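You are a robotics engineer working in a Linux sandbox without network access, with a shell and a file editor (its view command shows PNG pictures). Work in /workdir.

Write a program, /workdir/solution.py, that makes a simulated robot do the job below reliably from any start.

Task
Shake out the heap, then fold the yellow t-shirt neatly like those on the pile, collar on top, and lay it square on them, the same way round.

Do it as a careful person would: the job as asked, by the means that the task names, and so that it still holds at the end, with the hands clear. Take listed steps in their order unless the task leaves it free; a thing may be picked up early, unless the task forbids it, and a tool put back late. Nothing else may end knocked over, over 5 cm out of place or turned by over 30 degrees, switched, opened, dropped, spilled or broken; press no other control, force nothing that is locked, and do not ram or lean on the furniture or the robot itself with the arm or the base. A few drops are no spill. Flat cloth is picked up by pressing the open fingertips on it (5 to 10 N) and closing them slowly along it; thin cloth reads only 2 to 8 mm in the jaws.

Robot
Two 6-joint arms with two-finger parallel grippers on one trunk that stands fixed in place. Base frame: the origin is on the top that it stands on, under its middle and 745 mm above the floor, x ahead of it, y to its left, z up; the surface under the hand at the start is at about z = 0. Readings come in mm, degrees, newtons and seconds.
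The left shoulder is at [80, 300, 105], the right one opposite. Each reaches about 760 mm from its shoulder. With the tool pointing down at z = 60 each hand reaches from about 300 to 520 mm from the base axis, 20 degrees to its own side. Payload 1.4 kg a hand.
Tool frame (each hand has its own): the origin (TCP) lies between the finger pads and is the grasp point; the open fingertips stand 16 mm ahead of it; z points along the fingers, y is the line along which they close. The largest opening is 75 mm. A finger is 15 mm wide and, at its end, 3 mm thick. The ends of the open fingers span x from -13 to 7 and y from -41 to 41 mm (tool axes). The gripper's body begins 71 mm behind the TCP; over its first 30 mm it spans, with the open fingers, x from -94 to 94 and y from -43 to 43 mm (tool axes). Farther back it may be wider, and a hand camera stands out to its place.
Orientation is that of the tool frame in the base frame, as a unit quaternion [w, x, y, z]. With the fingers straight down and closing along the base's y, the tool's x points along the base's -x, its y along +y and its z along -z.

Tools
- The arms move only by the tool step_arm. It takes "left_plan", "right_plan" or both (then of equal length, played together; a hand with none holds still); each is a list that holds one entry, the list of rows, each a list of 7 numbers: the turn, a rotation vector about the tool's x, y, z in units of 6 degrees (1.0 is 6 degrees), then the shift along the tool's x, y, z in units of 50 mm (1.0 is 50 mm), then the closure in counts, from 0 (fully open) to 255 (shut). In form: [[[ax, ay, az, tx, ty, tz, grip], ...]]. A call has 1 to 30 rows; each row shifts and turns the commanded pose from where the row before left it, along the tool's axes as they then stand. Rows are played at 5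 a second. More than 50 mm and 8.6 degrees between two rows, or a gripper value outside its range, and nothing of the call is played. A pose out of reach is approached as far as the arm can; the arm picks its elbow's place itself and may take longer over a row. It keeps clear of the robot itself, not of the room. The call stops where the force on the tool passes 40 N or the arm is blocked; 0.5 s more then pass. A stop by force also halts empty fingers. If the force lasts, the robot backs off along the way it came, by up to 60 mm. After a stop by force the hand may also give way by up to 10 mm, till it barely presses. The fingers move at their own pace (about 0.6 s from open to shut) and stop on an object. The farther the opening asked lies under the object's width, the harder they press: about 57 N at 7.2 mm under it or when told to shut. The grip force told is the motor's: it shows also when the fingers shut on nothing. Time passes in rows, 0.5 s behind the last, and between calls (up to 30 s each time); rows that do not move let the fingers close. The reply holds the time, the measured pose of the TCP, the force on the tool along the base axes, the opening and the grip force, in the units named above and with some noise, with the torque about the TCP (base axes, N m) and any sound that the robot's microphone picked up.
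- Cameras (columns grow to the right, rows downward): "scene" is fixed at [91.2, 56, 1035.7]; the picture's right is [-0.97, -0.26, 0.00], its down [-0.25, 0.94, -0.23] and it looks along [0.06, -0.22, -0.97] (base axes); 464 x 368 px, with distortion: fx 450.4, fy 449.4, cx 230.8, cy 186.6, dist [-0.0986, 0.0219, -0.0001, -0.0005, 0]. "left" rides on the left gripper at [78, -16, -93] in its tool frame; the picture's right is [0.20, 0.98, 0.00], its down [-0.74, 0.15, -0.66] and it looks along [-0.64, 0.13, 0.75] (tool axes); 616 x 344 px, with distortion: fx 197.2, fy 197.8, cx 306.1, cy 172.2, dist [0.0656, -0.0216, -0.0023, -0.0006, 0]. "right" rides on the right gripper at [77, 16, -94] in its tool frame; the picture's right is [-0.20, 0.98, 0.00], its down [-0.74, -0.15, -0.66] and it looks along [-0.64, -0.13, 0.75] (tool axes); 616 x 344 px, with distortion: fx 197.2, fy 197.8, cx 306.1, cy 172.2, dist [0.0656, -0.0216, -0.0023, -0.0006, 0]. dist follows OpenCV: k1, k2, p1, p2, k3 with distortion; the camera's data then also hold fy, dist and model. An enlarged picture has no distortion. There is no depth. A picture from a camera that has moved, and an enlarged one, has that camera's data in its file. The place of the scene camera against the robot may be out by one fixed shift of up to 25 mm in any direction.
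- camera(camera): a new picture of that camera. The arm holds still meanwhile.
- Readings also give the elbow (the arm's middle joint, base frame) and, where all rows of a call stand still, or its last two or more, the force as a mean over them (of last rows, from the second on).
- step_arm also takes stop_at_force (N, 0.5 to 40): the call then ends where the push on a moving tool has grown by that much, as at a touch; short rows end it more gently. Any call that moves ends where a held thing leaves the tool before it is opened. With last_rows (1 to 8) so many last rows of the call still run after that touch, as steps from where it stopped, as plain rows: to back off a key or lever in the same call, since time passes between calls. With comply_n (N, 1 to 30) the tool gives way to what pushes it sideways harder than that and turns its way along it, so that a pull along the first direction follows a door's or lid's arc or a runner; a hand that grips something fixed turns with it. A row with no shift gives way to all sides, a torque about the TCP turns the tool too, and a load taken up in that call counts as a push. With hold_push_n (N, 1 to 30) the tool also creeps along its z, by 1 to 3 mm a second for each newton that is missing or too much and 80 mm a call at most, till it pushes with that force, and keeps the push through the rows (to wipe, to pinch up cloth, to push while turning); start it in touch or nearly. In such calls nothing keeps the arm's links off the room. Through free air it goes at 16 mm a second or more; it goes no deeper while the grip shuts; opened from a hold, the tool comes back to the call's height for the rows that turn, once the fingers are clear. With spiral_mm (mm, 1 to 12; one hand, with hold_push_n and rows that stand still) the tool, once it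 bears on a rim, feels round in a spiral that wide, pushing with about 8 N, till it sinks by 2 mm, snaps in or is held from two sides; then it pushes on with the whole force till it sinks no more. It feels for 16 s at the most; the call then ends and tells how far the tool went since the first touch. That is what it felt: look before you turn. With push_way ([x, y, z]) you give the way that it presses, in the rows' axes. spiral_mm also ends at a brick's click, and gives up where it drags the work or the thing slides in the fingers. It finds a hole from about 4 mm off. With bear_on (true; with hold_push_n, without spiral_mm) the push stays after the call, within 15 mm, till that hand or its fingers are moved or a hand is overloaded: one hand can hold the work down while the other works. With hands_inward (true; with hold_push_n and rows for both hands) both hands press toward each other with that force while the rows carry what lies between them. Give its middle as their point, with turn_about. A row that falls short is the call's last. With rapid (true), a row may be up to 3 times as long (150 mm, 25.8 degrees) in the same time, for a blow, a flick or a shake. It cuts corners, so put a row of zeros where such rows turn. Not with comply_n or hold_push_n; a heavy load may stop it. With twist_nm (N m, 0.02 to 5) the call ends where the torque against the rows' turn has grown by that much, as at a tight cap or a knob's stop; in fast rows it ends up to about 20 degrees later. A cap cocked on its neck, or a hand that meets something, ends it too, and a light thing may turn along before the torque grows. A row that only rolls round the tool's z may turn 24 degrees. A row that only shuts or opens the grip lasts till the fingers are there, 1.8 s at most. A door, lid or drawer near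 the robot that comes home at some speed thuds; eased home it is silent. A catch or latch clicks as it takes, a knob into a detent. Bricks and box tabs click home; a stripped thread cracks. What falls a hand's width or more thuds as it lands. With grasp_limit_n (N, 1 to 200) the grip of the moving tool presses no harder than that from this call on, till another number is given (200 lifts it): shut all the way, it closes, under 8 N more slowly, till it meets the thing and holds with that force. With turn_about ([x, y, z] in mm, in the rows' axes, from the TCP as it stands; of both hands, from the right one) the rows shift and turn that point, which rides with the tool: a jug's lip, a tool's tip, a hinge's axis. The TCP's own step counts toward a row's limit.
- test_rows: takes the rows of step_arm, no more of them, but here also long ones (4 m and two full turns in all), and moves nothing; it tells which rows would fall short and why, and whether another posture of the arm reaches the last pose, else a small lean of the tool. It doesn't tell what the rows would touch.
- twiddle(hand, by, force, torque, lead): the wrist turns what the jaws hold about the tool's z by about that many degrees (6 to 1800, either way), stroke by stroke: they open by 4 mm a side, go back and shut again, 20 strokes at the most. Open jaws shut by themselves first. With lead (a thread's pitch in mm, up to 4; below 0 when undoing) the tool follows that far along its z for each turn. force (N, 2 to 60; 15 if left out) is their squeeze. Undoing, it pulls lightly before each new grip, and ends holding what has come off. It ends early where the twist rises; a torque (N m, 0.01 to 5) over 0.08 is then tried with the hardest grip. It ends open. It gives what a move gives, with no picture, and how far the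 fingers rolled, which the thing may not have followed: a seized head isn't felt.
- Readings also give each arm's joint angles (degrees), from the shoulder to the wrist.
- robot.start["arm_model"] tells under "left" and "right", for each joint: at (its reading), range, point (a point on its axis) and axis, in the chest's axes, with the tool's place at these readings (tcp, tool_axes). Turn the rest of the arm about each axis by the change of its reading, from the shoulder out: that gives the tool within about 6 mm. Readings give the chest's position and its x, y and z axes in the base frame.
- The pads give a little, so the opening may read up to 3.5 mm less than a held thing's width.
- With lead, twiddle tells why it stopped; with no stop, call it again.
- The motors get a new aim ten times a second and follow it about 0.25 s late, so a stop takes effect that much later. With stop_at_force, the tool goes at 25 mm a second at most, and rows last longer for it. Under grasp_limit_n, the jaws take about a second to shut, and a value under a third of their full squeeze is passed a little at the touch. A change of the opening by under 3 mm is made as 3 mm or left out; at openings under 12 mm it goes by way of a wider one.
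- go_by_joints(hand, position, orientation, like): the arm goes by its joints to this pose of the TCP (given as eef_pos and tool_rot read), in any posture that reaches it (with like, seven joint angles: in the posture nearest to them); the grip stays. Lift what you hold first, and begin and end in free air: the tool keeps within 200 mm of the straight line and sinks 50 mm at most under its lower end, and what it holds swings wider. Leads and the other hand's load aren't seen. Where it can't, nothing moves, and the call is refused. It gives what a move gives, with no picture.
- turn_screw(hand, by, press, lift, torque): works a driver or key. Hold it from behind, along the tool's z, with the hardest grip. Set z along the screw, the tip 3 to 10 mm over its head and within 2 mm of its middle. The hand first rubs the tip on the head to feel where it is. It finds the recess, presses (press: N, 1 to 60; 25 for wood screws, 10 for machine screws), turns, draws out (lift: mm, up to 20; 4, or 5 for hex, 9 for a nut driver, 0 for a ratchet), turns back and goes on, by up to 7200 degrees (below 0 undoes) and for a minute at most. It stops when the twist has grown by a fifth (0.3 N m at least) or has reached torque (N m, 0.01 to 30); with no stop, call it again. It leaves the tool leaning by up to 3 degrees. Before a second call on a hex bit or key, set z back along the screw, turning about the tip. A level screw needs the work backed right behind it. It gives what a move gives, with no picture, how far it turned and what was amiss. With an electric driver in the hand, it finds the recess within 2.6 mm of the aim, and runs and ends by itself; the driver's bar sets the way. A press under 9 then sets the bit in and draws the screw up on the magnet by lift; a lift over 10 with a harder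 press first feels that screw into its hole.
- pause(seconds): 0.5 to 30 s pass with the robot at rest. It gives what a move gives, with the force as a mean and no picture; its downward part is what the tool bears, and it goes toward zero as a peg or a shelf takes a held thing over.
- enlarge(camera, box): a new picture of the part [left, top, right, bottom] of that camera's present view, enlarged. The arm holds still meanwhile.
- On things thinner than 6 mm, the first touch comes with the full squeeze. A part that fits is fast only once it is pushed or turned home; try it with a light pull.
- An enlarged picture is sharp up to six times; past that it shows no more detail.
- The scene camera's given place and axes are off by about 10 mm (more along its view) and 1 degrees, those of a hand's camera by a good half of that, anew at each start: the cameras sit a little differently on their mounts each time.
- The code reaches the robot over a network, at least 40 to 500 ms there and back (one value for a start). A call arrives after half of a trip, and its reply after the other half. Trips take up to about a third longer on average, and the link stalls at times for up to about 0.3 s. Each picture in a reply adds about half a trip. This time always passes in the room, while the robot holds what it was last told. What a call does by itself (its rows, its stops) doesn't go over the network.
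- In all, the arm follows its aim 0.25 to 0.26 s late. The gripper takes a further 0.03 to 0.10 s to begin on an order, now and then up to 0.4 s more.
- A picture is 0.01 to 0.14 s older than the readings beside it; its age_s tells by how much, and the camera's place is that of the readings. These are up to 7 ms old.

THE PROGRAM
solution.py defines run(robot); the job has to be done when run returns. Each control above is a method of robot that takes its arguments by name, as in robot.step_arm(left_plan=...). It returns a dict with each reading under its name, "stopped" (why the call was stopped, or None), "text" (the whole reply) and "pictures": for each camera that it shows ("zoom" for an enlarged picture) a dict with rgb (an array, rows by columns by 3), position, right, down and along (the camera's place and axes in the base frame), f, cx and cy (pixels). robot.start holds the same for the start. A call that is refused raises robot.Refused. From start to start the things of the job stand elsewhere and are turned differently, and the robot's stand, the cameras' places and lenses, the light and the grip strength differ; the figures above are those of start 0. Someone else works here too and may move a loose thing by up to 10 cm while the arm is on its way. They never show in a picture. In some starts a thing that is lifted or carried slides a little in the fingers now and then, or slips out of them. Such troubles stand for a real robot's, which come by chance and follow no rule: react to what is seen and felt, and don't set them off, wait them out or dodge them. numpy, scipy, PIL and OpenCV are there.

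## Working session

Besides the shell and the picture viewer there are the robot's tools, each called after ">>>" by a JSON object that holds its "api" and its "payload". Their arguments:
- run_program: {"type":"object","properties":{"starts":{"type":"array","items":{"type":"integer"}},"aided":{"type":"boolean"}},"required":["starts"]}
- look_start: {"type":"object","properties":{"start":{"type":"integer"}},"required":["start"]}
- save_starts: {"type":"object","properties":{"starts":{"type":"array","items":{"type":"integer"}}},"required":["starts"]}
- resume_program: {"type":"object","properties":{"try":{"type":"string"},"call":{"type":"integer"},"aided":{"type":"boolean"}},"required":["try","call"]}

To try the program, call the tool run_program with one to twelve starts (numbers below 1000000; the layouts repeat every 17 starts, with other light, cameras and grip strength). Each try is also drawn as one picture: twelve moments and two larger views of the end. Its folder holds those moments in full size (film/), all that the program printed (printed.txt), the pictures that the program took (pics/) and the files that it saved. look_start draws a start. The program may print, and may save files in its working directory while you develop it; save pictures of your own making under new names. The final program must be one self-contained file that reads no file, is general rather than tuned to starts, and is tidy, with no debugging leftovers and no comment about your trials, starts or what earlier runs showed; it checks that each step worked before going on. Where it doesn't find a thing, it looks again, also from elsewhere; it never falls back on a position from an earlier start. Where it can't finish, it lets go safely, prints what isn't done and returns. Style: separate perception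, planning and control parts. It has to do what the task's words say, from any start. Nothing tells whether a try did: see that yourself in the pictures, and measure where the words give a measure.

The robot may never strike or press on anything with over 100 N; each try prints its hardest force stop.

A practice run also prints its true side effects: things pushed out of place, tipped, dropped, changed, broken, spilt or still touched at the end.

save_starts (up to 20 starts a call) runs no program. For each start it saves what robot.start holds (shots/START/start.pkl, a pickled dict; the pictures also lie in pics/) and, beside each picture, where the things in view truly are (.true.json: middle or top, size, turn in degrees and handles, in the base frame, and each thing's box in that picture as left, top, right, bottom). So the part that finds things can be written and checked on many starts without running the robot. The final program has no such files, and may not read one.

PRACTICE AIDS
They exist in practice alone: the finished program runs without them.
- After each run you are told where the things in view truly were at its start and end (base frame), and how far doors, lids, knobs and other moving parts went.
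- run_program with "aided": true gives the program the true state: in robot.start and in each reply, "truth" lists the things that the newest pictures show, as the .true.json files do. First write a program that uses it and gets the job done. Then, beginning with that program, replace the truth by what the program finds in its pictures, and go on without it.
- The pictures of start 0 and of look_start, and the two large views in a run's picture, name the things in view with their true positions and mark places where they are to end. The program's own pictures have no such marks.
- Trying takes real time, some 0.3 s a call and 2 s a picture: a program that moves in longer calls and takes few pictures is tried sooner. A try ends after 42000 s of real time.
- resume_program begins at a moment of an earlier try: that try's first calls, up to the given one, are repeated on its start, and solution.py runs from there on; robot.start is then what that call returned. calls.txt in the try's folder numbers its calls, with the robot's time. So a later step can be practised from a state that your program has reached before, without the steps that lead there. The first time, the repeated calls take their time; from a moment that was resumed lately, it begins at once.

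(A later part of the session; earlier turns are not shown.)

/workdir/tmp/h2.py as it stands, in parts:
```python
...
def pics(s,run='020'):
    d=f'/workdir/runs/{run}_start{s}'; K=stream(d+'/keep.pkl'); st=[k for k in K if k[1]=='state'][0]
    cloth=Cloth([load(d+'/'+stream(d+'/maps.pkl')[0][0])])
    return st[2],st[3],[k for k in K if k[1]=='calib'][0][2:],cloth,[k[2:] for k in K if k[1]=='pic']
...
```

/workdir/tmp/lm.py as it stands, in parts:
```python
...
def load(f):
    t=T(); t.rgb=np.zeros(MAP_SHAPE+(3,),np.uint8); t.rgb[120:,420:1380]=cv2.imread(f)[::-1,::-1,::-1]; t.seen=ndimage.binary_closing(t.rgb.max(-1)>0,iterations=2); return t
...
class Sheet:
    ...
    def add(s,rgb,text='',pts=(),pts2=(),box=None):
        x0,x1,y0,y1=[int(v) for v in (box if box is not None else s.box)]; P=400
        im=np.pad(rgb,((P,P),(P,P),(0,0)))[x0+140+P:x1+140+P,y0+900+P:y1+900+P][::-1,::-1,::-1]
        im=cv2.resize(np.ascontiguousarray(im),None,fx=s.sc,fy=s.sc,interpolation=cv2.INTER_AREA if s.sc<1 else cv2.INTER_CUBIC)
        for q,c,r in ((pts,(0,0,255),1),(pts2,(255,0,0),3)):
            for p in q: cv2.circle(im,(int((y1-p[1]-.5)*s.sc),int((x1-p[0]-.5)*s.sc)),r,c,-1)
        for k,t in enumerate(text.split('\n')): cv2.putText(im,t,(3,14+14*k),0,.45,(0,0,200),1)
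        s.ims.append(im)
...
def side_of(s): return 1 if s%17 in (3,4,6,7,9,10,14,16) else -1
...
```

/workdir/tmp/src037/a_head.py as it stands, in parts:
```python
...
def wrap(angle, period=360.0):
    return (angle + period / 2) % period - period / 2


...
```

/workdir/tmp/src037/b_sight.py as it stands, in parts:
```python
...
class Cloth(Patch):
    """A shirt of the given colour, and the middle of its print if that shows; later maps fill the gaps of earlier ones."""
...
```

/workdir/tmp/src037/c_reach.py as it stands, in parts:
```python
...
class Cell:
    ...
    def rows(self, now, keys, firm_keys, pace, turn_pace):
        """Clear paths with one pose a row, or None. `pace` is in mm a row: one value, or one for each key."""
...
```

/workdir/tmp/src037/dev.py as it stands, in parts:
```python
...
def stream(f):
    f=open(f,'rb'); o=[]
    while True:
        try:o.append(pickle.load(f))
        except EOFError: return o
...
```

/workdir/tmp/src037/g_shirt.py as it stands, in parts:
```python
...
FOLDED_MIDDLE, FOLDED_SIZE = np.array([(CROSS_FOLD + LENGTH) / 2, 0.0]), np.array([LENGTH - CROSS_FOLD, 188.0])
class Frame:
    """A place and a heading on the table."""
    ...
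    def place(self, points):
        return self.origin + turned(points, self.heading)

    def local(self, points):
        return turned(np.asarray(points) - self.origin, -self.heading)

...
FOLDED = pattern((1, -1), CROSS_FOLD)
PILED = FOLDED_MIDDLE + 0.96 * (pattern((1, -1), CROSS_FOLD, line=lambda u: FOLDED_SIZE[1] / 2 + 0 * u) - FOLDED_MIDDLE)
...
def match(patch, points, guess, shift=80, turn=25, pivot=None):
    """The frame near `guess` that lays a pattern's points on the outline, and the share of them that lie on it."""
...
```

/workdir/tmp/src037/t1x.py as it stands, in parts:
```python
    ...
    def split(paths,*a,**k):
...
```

```bash
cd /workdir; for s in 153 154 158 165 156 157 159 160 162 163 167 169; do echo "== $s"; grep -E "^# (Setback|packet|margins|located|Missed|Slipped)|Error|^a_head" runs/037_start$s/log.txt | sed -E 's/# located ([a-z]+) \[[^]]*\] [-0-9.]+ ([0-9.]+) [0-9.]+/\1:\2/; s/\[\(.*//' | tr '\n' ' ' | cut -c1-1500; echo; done
```

```text
== 153
cuff:0.75 cuff:0.99 hem:0.87 hem:0.88 side:0.65 side:0.94 half:0.82 # packet [216.5 184. ] # margins [ 17.1   1.8 -16.6   5.5] [275.1  36.7]  # Setback the shirt does not lie square on the pile a_head.Untidy: the shirt does not lie square on the pile cuff:0.32 # Missed the fingers did not catch the cloth hem:0.69 # Missed the fingers did not catch the cloth hem:0.67 # Missed the fingers did not catch the cloth hem:0.67 # Setback no way to lay the shirt down a_head.Setback: no way to lay the shirt down # Setback the yellow shirt is not in view a_head.Setback: the yellow shirt is not in view a_head.Setback: the yellow shirt is not in view 

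== 154
cuff:0.79 cuff:0.97 hem:0.87 hem:0.87 side:0.88 side:0.79 half:0.94 # packet [223.5 178.2] # margins [11.3 -3.4  1.8  6.2] [297.2  17.9]  a_head.NoWay: no way to push the pile 

== 158
cuff:0.81 cuff:0.96 hem:0.93 hem:0.93 side:0.75 side:0.7 tuck:0.8 # Missed the fingers did not catch the cloth half:0.72 half:0.95 # packet [220.6 178. ] # margins [12.  20.3  6.2 12.3] [295.4  13.1]  # Setback the shirt does not lie square on the pile a_head.Untidy: the shirt does not lie square on the pile cuff:0.46 hem:0.31 cuff:0.39 cuff:0.72 hem:0.59 hem:0.8 side:0.87 side:0.78 # Missed the fingers did not catch the cloth half:0.73 half:0.77 # packet [208.3 179.1] # margins [ 9.1 11.4 -3.  -1.7] [290.    6.6]  

== 165
cuff:0.8 cuff:0.99 hem:0.81 hem:0.82 side:0.82 side:0.7 tuck:0.77 half:0.69 # packet [210.5 188.2] # margins [ 7.  18.8 22.5 13.7] [303.2  21.2]  # Setback the shirt does not lie square on the pile a_head.Untidy: the shirt does not lie square on the pile cuff:0.36 cuff:0.48 cuff:0.4 cuff:0.41 cuff:0.38 cuff:0.41 cuff:0.41 cuff:0.27 # Setback the shirt does not come to lie flat a_head.Setback: the shirt does not come to lie flat cuff:0.29 cuff:0.41 cuff:0.41 cuff:0.38 cuff:0.86 hem:0.75 flank:0.49 cuff:0.37 cuff:0.67 # Setback the shirt does not come to lie flat a_head.Setback: the shirt does not come to lie flat a_head.Setback: the shirt does not come to lie flat 

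== 156
cuff:0.66 cuff:0.95 hem:0.92 hem:0.92 sidehang:0.97 side:1.0 half:0.81 # packet [220.7 183.7] # margins [-0.5 26.1  7.9  6.2] [313.3   4.1]  # Setback the shirt does not lie square on the pile a_head.Untidy: the shirt does not lie square on the pile cuff:0.31 cuff:0.49 hem:0.78 sidehang:0.81 rehang:0.95 rehang:0.84 rehang:0.79 side:0.75 # Missed the fingers did not catch the cloth half:0.75 half:0.82 # packet [224.6 177.6] # Missed the fingers did not catch the cloth half:0.82 # margins [  7.9  20.3   3.3 -15.6] [292.7   7.2]  

== 157
cuff:0.37 cuff:0.68 hem:0.3 cuff:0.91 cuff:1.0 hem:0.84 flank:0.83 cuff:0.42 cuff:0.49 hem:0.68 flank:0.68 cuff:0.41 # Setback the shirt does not come to lie flat a_head.Setback: the shirt does not come to lie flat cuff:0.58 cuff:0.42 cuff:0.45 cuff:0.46 hem:0.77 flank:0.64 cuff:0.62 hem:0.52 hem:0.34 # Setback the shirt does not come to lie flat a_head.Setback: the shirt does not come to lie flat cuff:0.45 cuff:0.69 hem:0.53 cuff:0.73 hem:0.85 sidehang:0.84 rehang:0.97 side:0.94 tuck:0.99 half:0.98 # packet [228.6 178.1] # margins [ 6.4 22.7  1.8  7.5] [314.3   0.1]  # Setback the shirt does not lie square on the pile a_head.Untidy: the shirt does not lie square on the pile a_head.Untidy: the shirt does not lie square on the pile 

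== 159
cuff:0.64 cuff:0.92 hem:0.99 hem:0.98 sidehang:0.91 rehang:0.85 rehang:0.86 side:0.98 half:0.77 # packet [223.8 194.6] # margins [ 6.3  3.6  3.4 12.8] [298.2  17.3]  

== 160
cuff:0.79 cuff:0.97 hem:0.88 hem:0.88 sidehang:1.0 side:0.8 half:0.76 # packet [226.2 191. ] # margins [ 1.5 13.8  1.1 23.8] [310.4  15.8]  # Setback the shirt does not lie square on the pile a_head.Untidy: the shirt does not lie square on the pile cuff:0.5 cuff:0.46 cuff:0.85 hem:0.81 sidehang:0.77 rehang:0.87 rehang:0.84 rehang:0.86 # Setback one side of the shirt stays folded under a_head.Untidy: one side of the shirt stays folded under cuff:0.42 cuff:0.47 cuff:0.69 # Missed the fingers did not catch the cloth hem:0.97 # Slipped # Setback no way to lay the shirt down a_head.Setback: no way to lay the shirt down a_head.Setback: no way to lay the shirt down a_head.NoWay: no way to push the pile 

== 162
cuff:0.69 cuff:0.95 hem:0.74 hem:0.75 sidehang:0.89 rehang:0.92 rehang:0.83 side:0.94 tuck:0.99 half:0.8 # packet [218.7 200. ] # margins [-3.6 17.6 10.  23.7] [303.5  14.3]  # Setback the shirt does not lie square on the pile a_head.Untidy: the shirt does not lie square on the pile cuff:0.46 cuff:0.5 cuff:0.37 cuff:0.68 hem:0.23 cuff:0.7 hem:0.86 flank:0.73 cuff:0.38 # Setback the shirt does not come to lie flat a_head.Setback: the shirt does not come to lie flat cuff:0.54 cuff:0.67 hem:0.84 hem:0.88 flank:0.55 cuff:0.35 cuff:0.38 hem:0.74 flank:0.51 cuff:0.49 # Setback the shirt does not come to lie flat a_head.Setback: the shirt does not come to lie flat a_head.Setback: the shirt does not come to lie flat 

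== 163
cuff:0.65 cuff:0.97 hem:0.91 hem:0.9 sidehang:0.95 side:0.98 # Missed the fingers did not catch the cloth half:0.84 half:0.9 # packet [230.8 185.7] # Setback there is no place where both hands reach the pile a_head.NoWay: there is no place where both hands reach the pile cuff:0.36 cuff:0.48 cuff:0.51 hem:0.79 sidehang:0.87 rehang:0.86 rehang:0.85 rehang:0.75 # Setback one side of the shirt stays folded under a_head.Untidy: one side of the shirt stays folded under cuff:0.42 cuff:0.49 cuff:0.68 # Missed the fingers did not catch the cloth hem:0.98 # Missed the fingers did not catch the cloth hem:0.99 # Missed the fingers did not catch the cloth hem:0.83 hem:0.35 hem:0.77 # Setback the shirt slipped from the fingers a_head.Slipped: the shirt slipped from the fingers a_head.Slipped: the shirt slipped from the fingers 

== 167
cuff:0.72 cuff:0.97 cuff:0.86 cuff:0.99 cuff:0.78 cuff:0.69 hem:0.76 sidehang:0.98 rehang:0.9 rehang:0.92 rehang:0.82 # Setback one side of the shirt stays folded under a_head.Untidy: one side of the shirt stays folded under cuff:0.42 cuff:0.44 cuff:0.68 # Missed the fingers did not catch the cloth hem:0.95 hem:0.7 sidehang:0.75 rehang:0.83 side:0.97 half:0.96 # packet [220.  181.2] # margins [ 17.1  24.    1.1 -10.4] [308.8 -21.8]  a_head.NoWay: no way to push the pile 

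== 169
cuff:0.75 cuff:0.96 cuff:0.79 cuff:0.97 # Slipped cuff:0.68 hem:0.82 sidehang:0.69 rehang:0.68 rehang:0.7 rehang:0.69 # Setback one side of the shirt stays folded under a_head.Untidy: one side of the shirt stays folded under cuff:0.63 cuff:0.46 hem:0.77 flank:0.6 cuff:0.54 hem:0.72 flank:0.97 hem:0.75 sidehang:0.94 side:0.97 tuck:0.98 half:1.0 # packet [228.5 181.2] # Missed the fingers did not catch the cloth half:0.99 # margins [ 6.3 48.5 24.2 -4.1] [319.5  -4. ]  # Setback the shirt does not lie square on the pile a_head.Untidy: the shirt does not lie square on the pile cuff:0.36 cuff:0.4 cuff:0.36 cuff:0.58 hem:0.43 hem:0.6 cuff:0.39 cuff:0.45 # Setback the shirt does not come to lie flat a_head.Setback: the shirt does not come to lie flat a_head.Setback: the shirt does not come to lie flat 
```

```bash
cd /workdir/tmp; cat p7.py; cat p4.py; cat maps.py; python p7.py 037
```

```text
# p7.py RUNS : tops of resumed tries in the pile's frame
from lm import *
sc=1.3; ims=[]
def frame_of(line,shape):
    a,b=shape-shape.mean(0),line-line.mean(0); ang=np.degrees(np.arctan2((a[:,0]*b[:,1]-a[:,1]*b[:,0]).sum(),(a*b).sum())); return Frame(line.mean(0),ang,shape.mean(0))
for run in sys.argv[1].split(','):
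  for d in sorted(glob.glob(f'/workdir/runs/{run}_start*'),key=lambda r:(side_of(int(r.split('start')[-1])),int(r.split('start')[-1]))):
    s=int(d.split('start')[-1])
    try: Tp=[m for m in stream(d+'/maps.pkl') if m[0][8:-4]=='top']
    except FileNotFoundError: continue
    for f,_,lines,truth in Tp:
        F=frame_of(lines[1],PILED); t=load(d+'/'+f); U,W=np.meshgrid(np.arange(475,170,-1/sc),np.arange(135,-135,-1/sc),indexing='ij')
        P=(F.place(np.stack([U,W],-1))-MAP_ORIGIN).astype(np.float32); im=cv2.remap(t.rgb[...,::-1].copy(),P[...,1],P[...,0],cv2.INTER_CUBIC)
        px=lambda q:(int((135-q[1])*sc),int((475-q[0])*sc)); cv2.rectangle(im,px((438,94.5)),px((209,-94.5)),(0,0,255),1)
        o=F.local(lines[0]); lo,hi=o.min(0),o.max(0)
        cv2.putText(im,f'{run} {s} {"LR"[side_of(s)<0]} {hi[0]-lo[0]:.0f}x{hi[1]-lo[1]:.0f}',(3,13),0,.5,(0,0,0),1); ims.append(im)
        print(run,s,'LR'[side_of(s)<0],'fold %3.0f collar %3.0f right %3.0f left %3.0f'%(209-lo[0],hi[0]-438,-lo[1]-94.5,hi[1]-94.5),'size',(hi-lo).round())
n=min(len(ims),6 if len(ims)>10 else 5)
while len(ims)%n: ims.append(ims[0]*0)
cv2.imwrite('a.png',np.vstack([np.hstack(ims[i:i+n]) for i in range(0,len(ims),n)]))
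# p4.py RUN starts : strip, packet (mirrored so it can be compared with the top), held, top; collar up, 1.3 px/mm
from lm import *
sc=1.3; rows=[]
def cut(d,f,F,mirror,label,pts=()):
    t=load(d+'/'+f); U,W=np.meshgrid(np.arange(470,170,-1/sc),np.arange(135,-135,-1/sc)*(-1 if mirror else 1),indexing='ij')
    P=(F.place(np.stack([U,W],-1))-MAP_ORIGIN).astype(np.float32); im=cv2.remap(t.rgb[...,::-1].copy(),P[...,1],P[...,0],cv2.INTER_CUBIC)
    px=lambda q:(int((135-q[1]*(-1 if mirror else 1))*sc),int((470-q[0])*sc))
    for v in (94.5,-94.5): cv2.line(im,px((470,v)),px((170,v)),(0,0,255),1)
    for q,n in zip(pts,'hiABN'): cv2.putText(im,n,tuple(np.add(px(F.local(np.array(q[:2]))),(-4,4)).tolist()),0,.5,(160,0,0),1)
    cv2.putText(im,label,(3,13),0,.5,(0,0,0),1); return im
def frame_of(line,shape):
    a,b=shape-shape.mean(0),line-line.mean(0); ang=np.degrees(np.arctan2((a[:,0]*b[:,1]-a[:,1]*b[:,0]).sum(),(a*b).sum())); return Frame(line.mean(0),ang,shape.mean(0))
import g_shirt
for s in sys.argv[2].split(','):
    d=f'/workdir/runs/{sys.argv[1]}_start{s}'; M=stream(d+'/maps.pkl'); last=lambda *n:[m for m in M if m[0][8:-4] in n][-1]
    Y=lambda m:(lambda y:y['own_corners']+[y['neck']])([t for t in m[3] if 'yellow' in t['name']][0]) if m[3] else ()
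    h,tp,st=last('half'),last('top'),last('side','tuck'); c=Cloth([load(d+'/'+h[0])])
    Fh=max((match(c,FOLDED,Frame(c.centre,a,FOLDED_MIDDLE),20,20) for a in (0,-90)),key=lambda r:r[1]*(abs(wrap(r[0].heading+(90 if side_of(int(s))>0 else 0)))<30))[0]; Fp=frame_of(tp[2][1],PILED)
    rows.append(np.vstack([cut(d,st[0],Fh,True,s+' strip (mirrored)',Y(st)),cut(d,h[0],Fh,True,'packet (mirrored)',Y(h)),cut(d,last('p5')[0],Fp,False,'held'),cut(d,tp[0],Fp,False,'top',Y(tp))]))
cv2.imwrite('a.png',np.hstack(rows))
# maps.py RUNGLOB [namepattern] [cols] [scale] [x0 x1 y0 y1]
import sys,glob,fnmatch; sys.path.insert(0,'/workdir/src')
from b_sight import *
from dev import stream
a=sys.argv; pats=(a[2] if len(a)>2 else '*').split(','); cols=int(a[3]) if len(a)>3 else 4; sc=float(a[4]) if len(a)>4 else .5
x0,x1,y0,y1=map(int,a[5:9]) if len(a)>5 else (60,640,-380,380)
ds=[]
for g in a[1].split(','): ds+=sorted(glob.glob('/workdir/tmp/'+g if g[0] in 'fs' else f'/workdir/runs/{g}' + ('' if 'start' in g else '_*')),key=lambda r:int(r.split('start')[-1].split('_')[0]))
def px(p): return (int((y1-p[1])*sc),int((x1-p[0])*sc))
ims=[]
for d in ds:
    try: M=stream(d+'/maps.pkl')
    except FileNotFoundError: continue
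    if pats==['last']: M=M[-1:]
    for f,marks,lines,truth in M:
        if pats!=['last'] and not any(fnmatch.fnmatch(f,f'*{p}*') for p in pats): continue
        im=cv2.imread(d+'/'+f); X=700; Y=480
        im=cv2.resize(im[X-x1:X-x0,Y-y1:Y-y0],None,fx=sc,fy=sc,interpolation=cv2.INTER_AREA if sc<1 else cv2.INTER_CUBIC)
        for l in lines[1:]: cv2.polylines(im,[np.array([px(p) for p in l])],True,(255,0,255),1)
        for p in marks: cv2.circle(im,px(p),2,(0,0,255),-1)
        tx=d.split('start')[-1]+' '+f[4:-4]
        for t in truth or []:
            if 'yellow' in t['name']:
                tx+=f" {t['lies_open']}"
                for p,n in zip(t['own_corners']+[t['neck']],'hiBAN'): u=px(p); cv2.putText(im,n,(u[0]-4,u[1]+4),0,.4,(200,0,0),1)
        cv2.putText(im,tx,(3,14),0,.5,(0,0,255),1); ims.append(im)
while len(ims)%cols: ims.append(ims[0]*0)
cv2.imwrite('/workdir/tmp/a.png',np.vstack([np.hstack(ims[i:i+cols]) for i in range(0,len(ims),cols)]))
037 153 R fold  12 collar -19 right   2 left   2 size [222. 192.]
037 154 R fold   6 collar  -2 right  -3 left   3 size [233. 189.]
037 158 R fold   7 collar   3 right  22 left   9 size [239. 220.]
037 158 R fold   4 collar  -9 right   9 left  -1 size [224. 197.]
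037 165 R fold   2 collar  20 right  15 left  10 size [251. 214.]
037 156 L fold  -5 collar   2 right  23 left   3 size [226. 216.]
037 156 L fold   3 collar  -1 right  17 left -19 size [231. 187.]
037 157 L fold   1 collar  -3 right  19 left   4 size [227. 212.]
037 159 L fold   2 collar  -2 right   2 left   9 size [229. 200.]
037 160 L fold  -3 collar  -6 right  10 left  22 size [220. 221.]
037 162 L fold  -8 collar   7 right  15 left  21 size [228. 225.]
037 167 L fold  12 collar  -7 right  20 left -14 size [234. 195.]
037 169 L fold   2 collar  17 right  47 left  -7 size [248. 228.]
```

View /workdir/tmp/a.png

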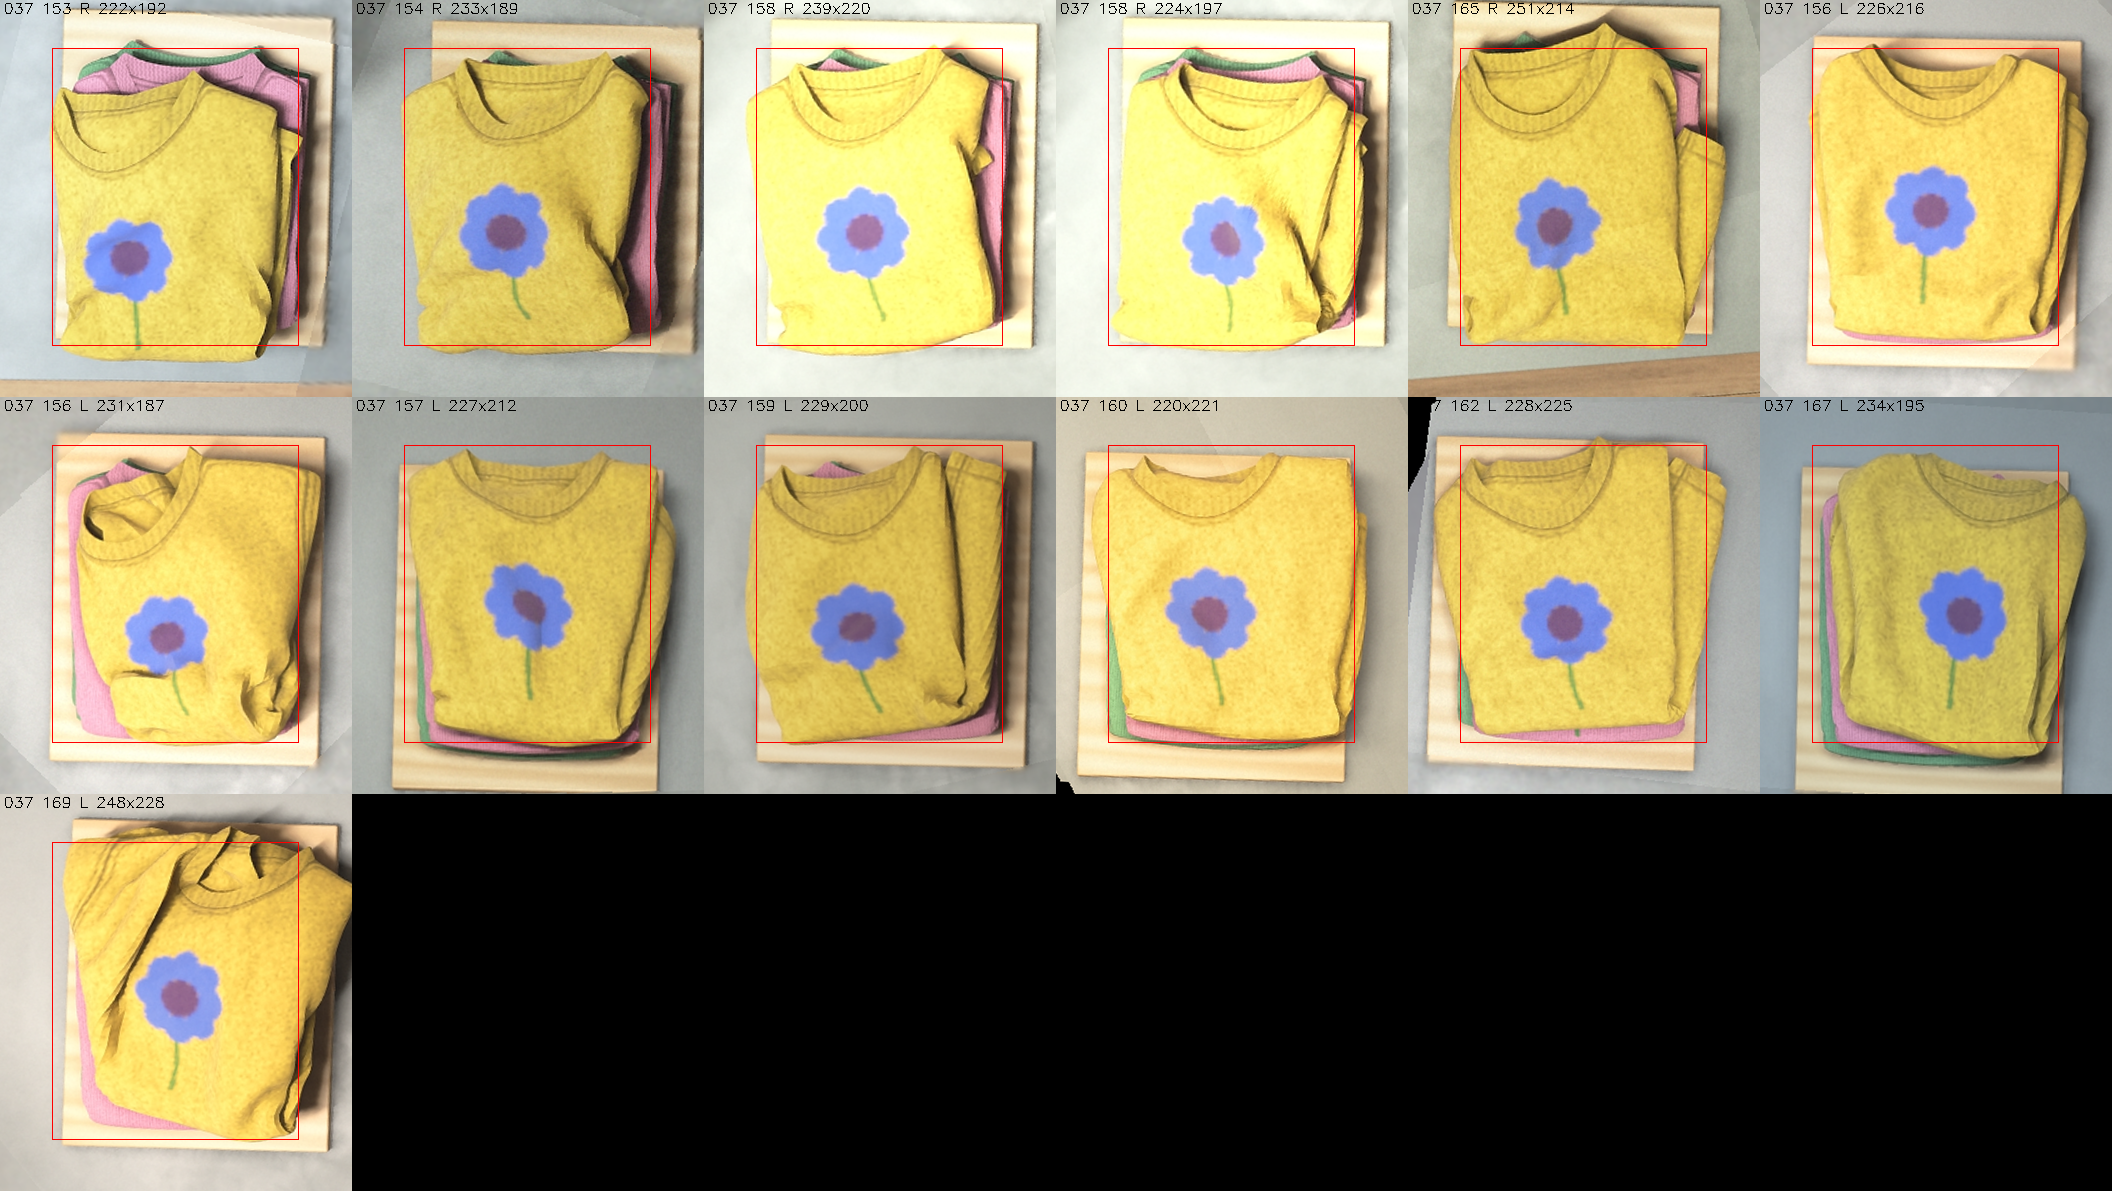

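```bash
cd /workdir/tmp; python p7.py 029
```

```text
029 136 R fold  11 collar   6 right -11 left   2 size [246. 180.]
029 137 R fold  15 collar  -7 right   1 left   2 size [237. 193.]
029 138 R fold  12 collar  10 right  -2 left  -2 size [251. 185.]
029 141 R fold   6 collar  31 right   1 left  -4 size [266. 186.]
029 149 R fold  18 collar   5 right  -9 left  -0 size [253. 180.]
029 139 L fold   7 collar  -0 right  17 left  13 size [236. 219.]
029 140 L fold  -1 collar  18 right  33 left  15 size [246. 237.]
029 143 L fold   1 collar   8 right   4 left   7 size [238. 200.]
029 145 L fold   5 collar  -3 right  15 left   9 size [230. 213.]
029 146 L fold   3 collar   4 right  13 left   8 size [236. 210.]
029 150 L fold   2 collar  11 right  23 left   6 size [242. 218.]
```

View /workdir/tmp/a.png

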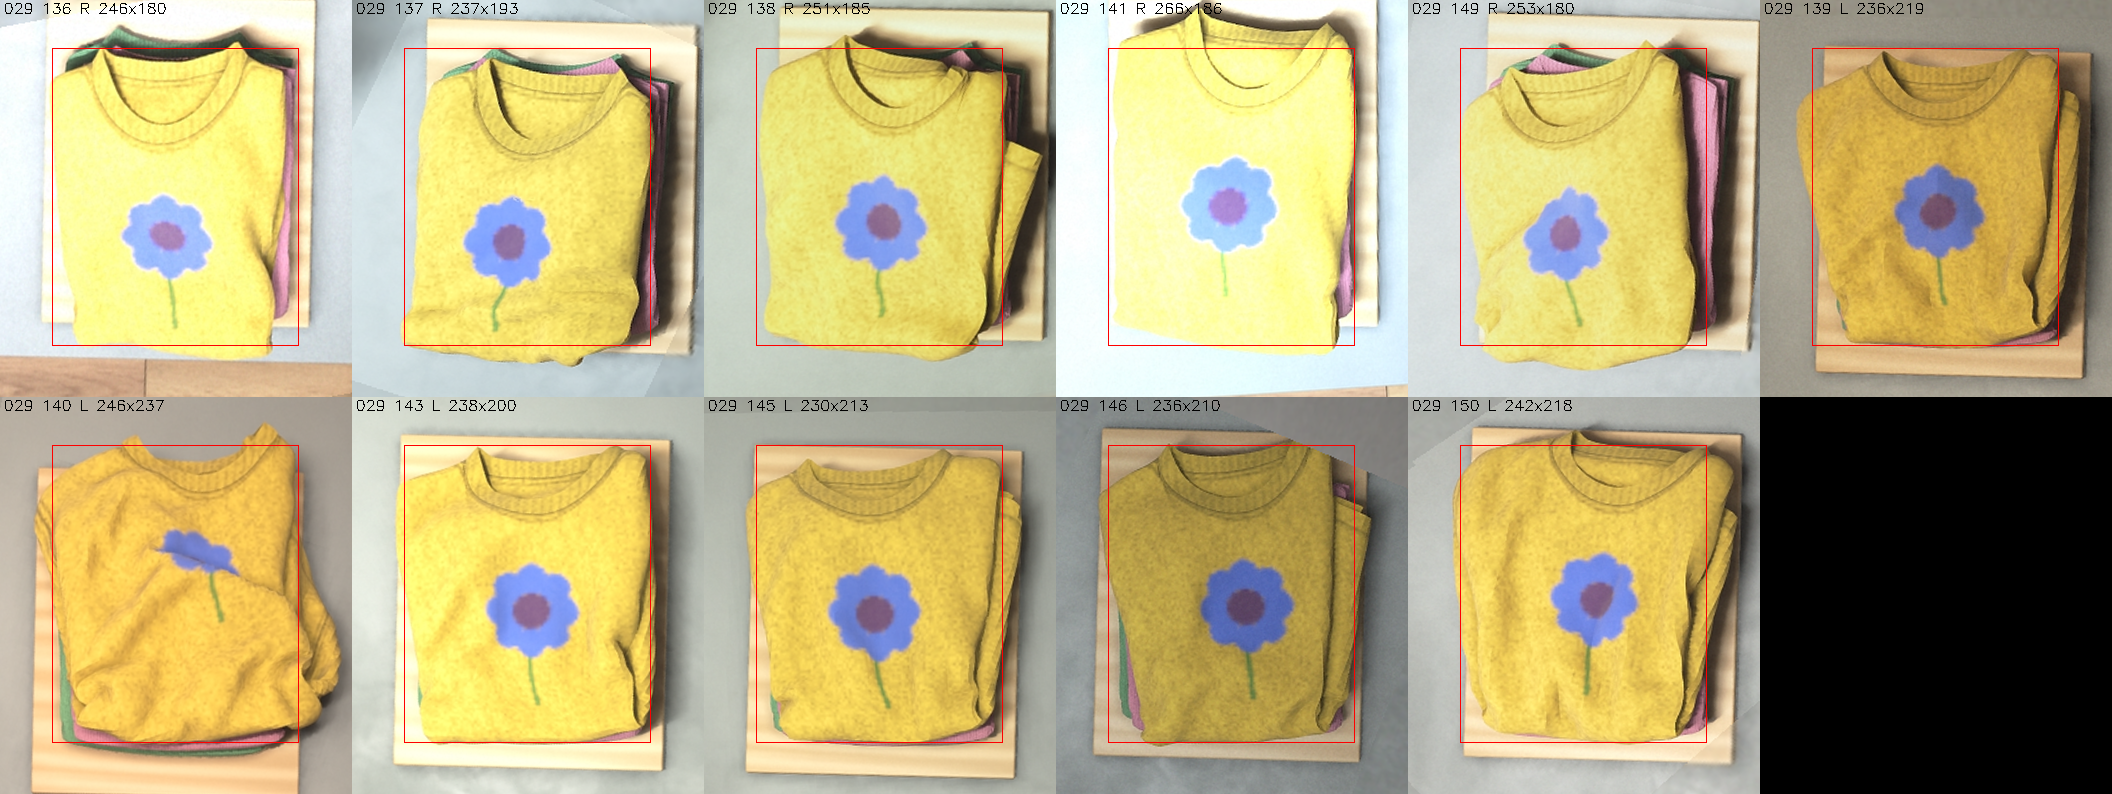

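```bash
cd /workdir/tmp; cat > q1.py <<'EOF'
# q1.py RUN starts(s or s:k for the k-th top) : strip, packet (mirrored), held, top; collar up
from lm import *
sc=float(sys.argv[3]) if len(sys.argv)>3 else 1.1; rows=[]
def cut(d,f,F,mirror,label,pts=(),u0=170):
    t=load(d+'/'+f); U,W=np.meshgrid(np.arange(470,u0,-1/sc),np.arange(135,-135,-1/sc)*(-1 if mirror else 1),indexing='ij')
    P=(F.place(np.stack([U,W],-1))-MAP_ORIGIN).astype(np.float32); im=cv2.remap(t.rgb[...,::-1].copy(),P[...,1],P[...,0],cv2.INTER_CUBIC)
    px=lambda q:(int((135-q[1]*(-1 if mirror else 1))*sc),int((470-q[0])*sc))
    for v in (94.5,-94.5): cv2.line(im,px((470,v)),px((u0,v)),(0,0,255),1)
    for q,n in zip(pts,'hiABN'): cv2.putText(im,n,tuple(np.add(px(F.local(np.array(q[:2]))),(-4,4)).tolist()),0,.5,(160,0,0),1)
    cv2.putText(im,label,(3,13),0,.5,(0,0,0),1); return im
def frame_of(line,shape):
    a,b=shape-shape.mean(0),line-line.mean(0); ang=np.degrees(np.arctan2((a[:,0]*b[:,1]-a[:,1]*b[:,0]).sum(),(a*b).sum())); return Frame(line.mean(0),ang,shape.mean(0))
for s in sys.argv[2].split(','):
    s,k=(s+':0').split(':')[:2]; run=sys.argv[1]
    if '/' in s: run,s=s.split('/')
    d=f'/workdir/runs/{run}_start{s}'; M=stream(d+'/maps.pkl'); M=M[:[i for i,m in enumerate(M) if m[0][8:-4]=='top'][int(k)]+1]; last=lambda *n:[m for m in M if m[0][8:-4] in n][-1]
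    Y=lambda m:(lambda y:y['own_corners']+[y['neck']])([t for t in m[3] if 'yellow' in t['name']][0]) if m[3] else ()
    h,tp,st=last('half'),last('top'),last('side','tuck'); c=Cloth([load(d+'/'+h[0])])
    Fh=max((match(c,FOLDED,Frame(c.centre,a,FOLDED_MIDDLE),20,20) for a in (0,-90)),key=lambda r:r[1]*(abs(wrap(r[0].heading+(90 if side_of(int(s))>0 else 0)))<30))[0]; Fp=frame_of(tp[2][1],PILED)
    rows.append(np.vstack([cut(d,st[0],Fh,True,s+' strip (mirrored)',Y(st),-25),cut(d,h[0],Fh,True,'packet (mirrored)',Y(h)),cut(d,last('p5')[0],Fp,False,'held'),cut(d,tp[0],Fp,False,'top',Y(tp))]))
cv2.imwrite('a.png',np.hstack(rows))
EOF
python q1.py 037 153,154,158,165,029/136,029/137 1.0
```

```text
(no output)
```

View /workdir/tmp/a.png

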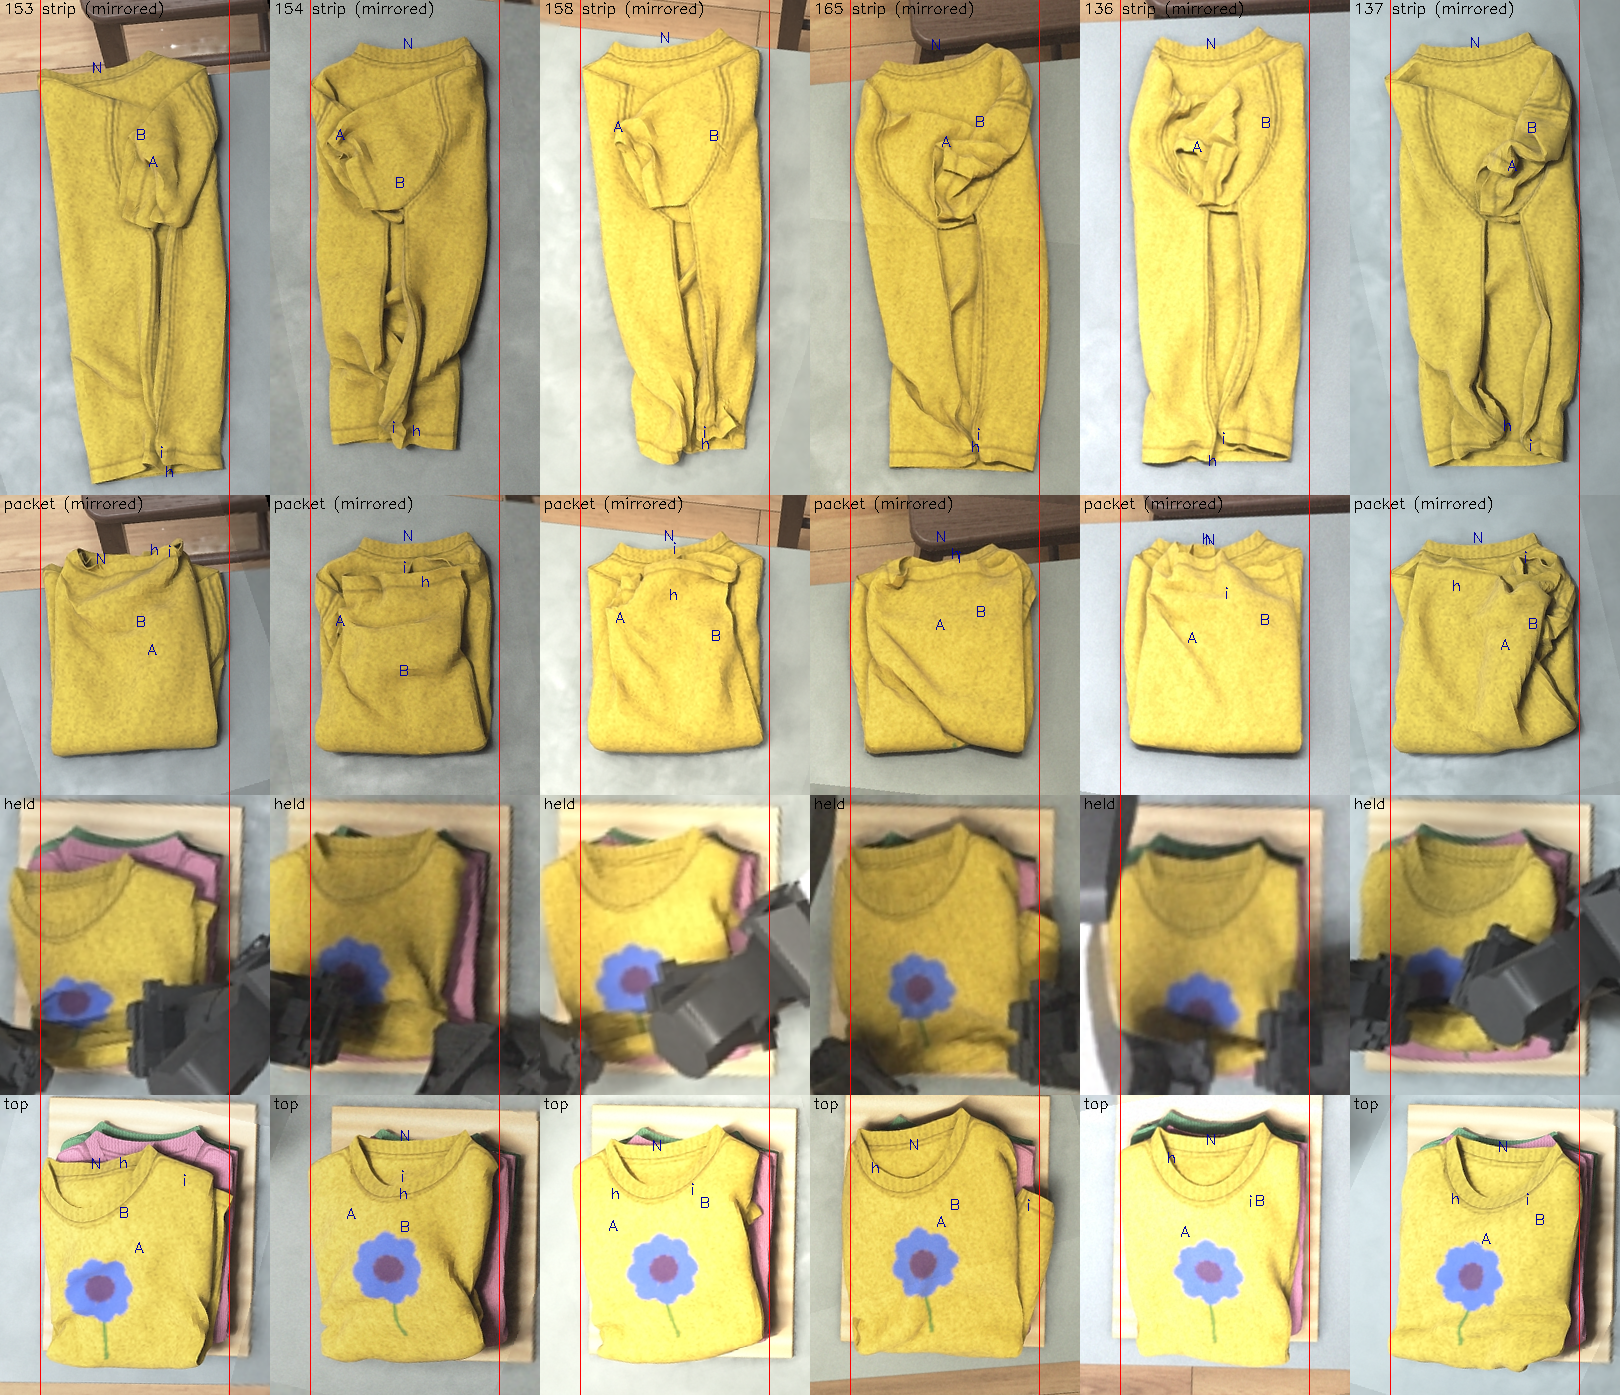

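```bash
cd /workdir/tmp; python q1.py 037 156,157,159,160,162,029/143,029/145 1.0
```

```text
(no output)
```

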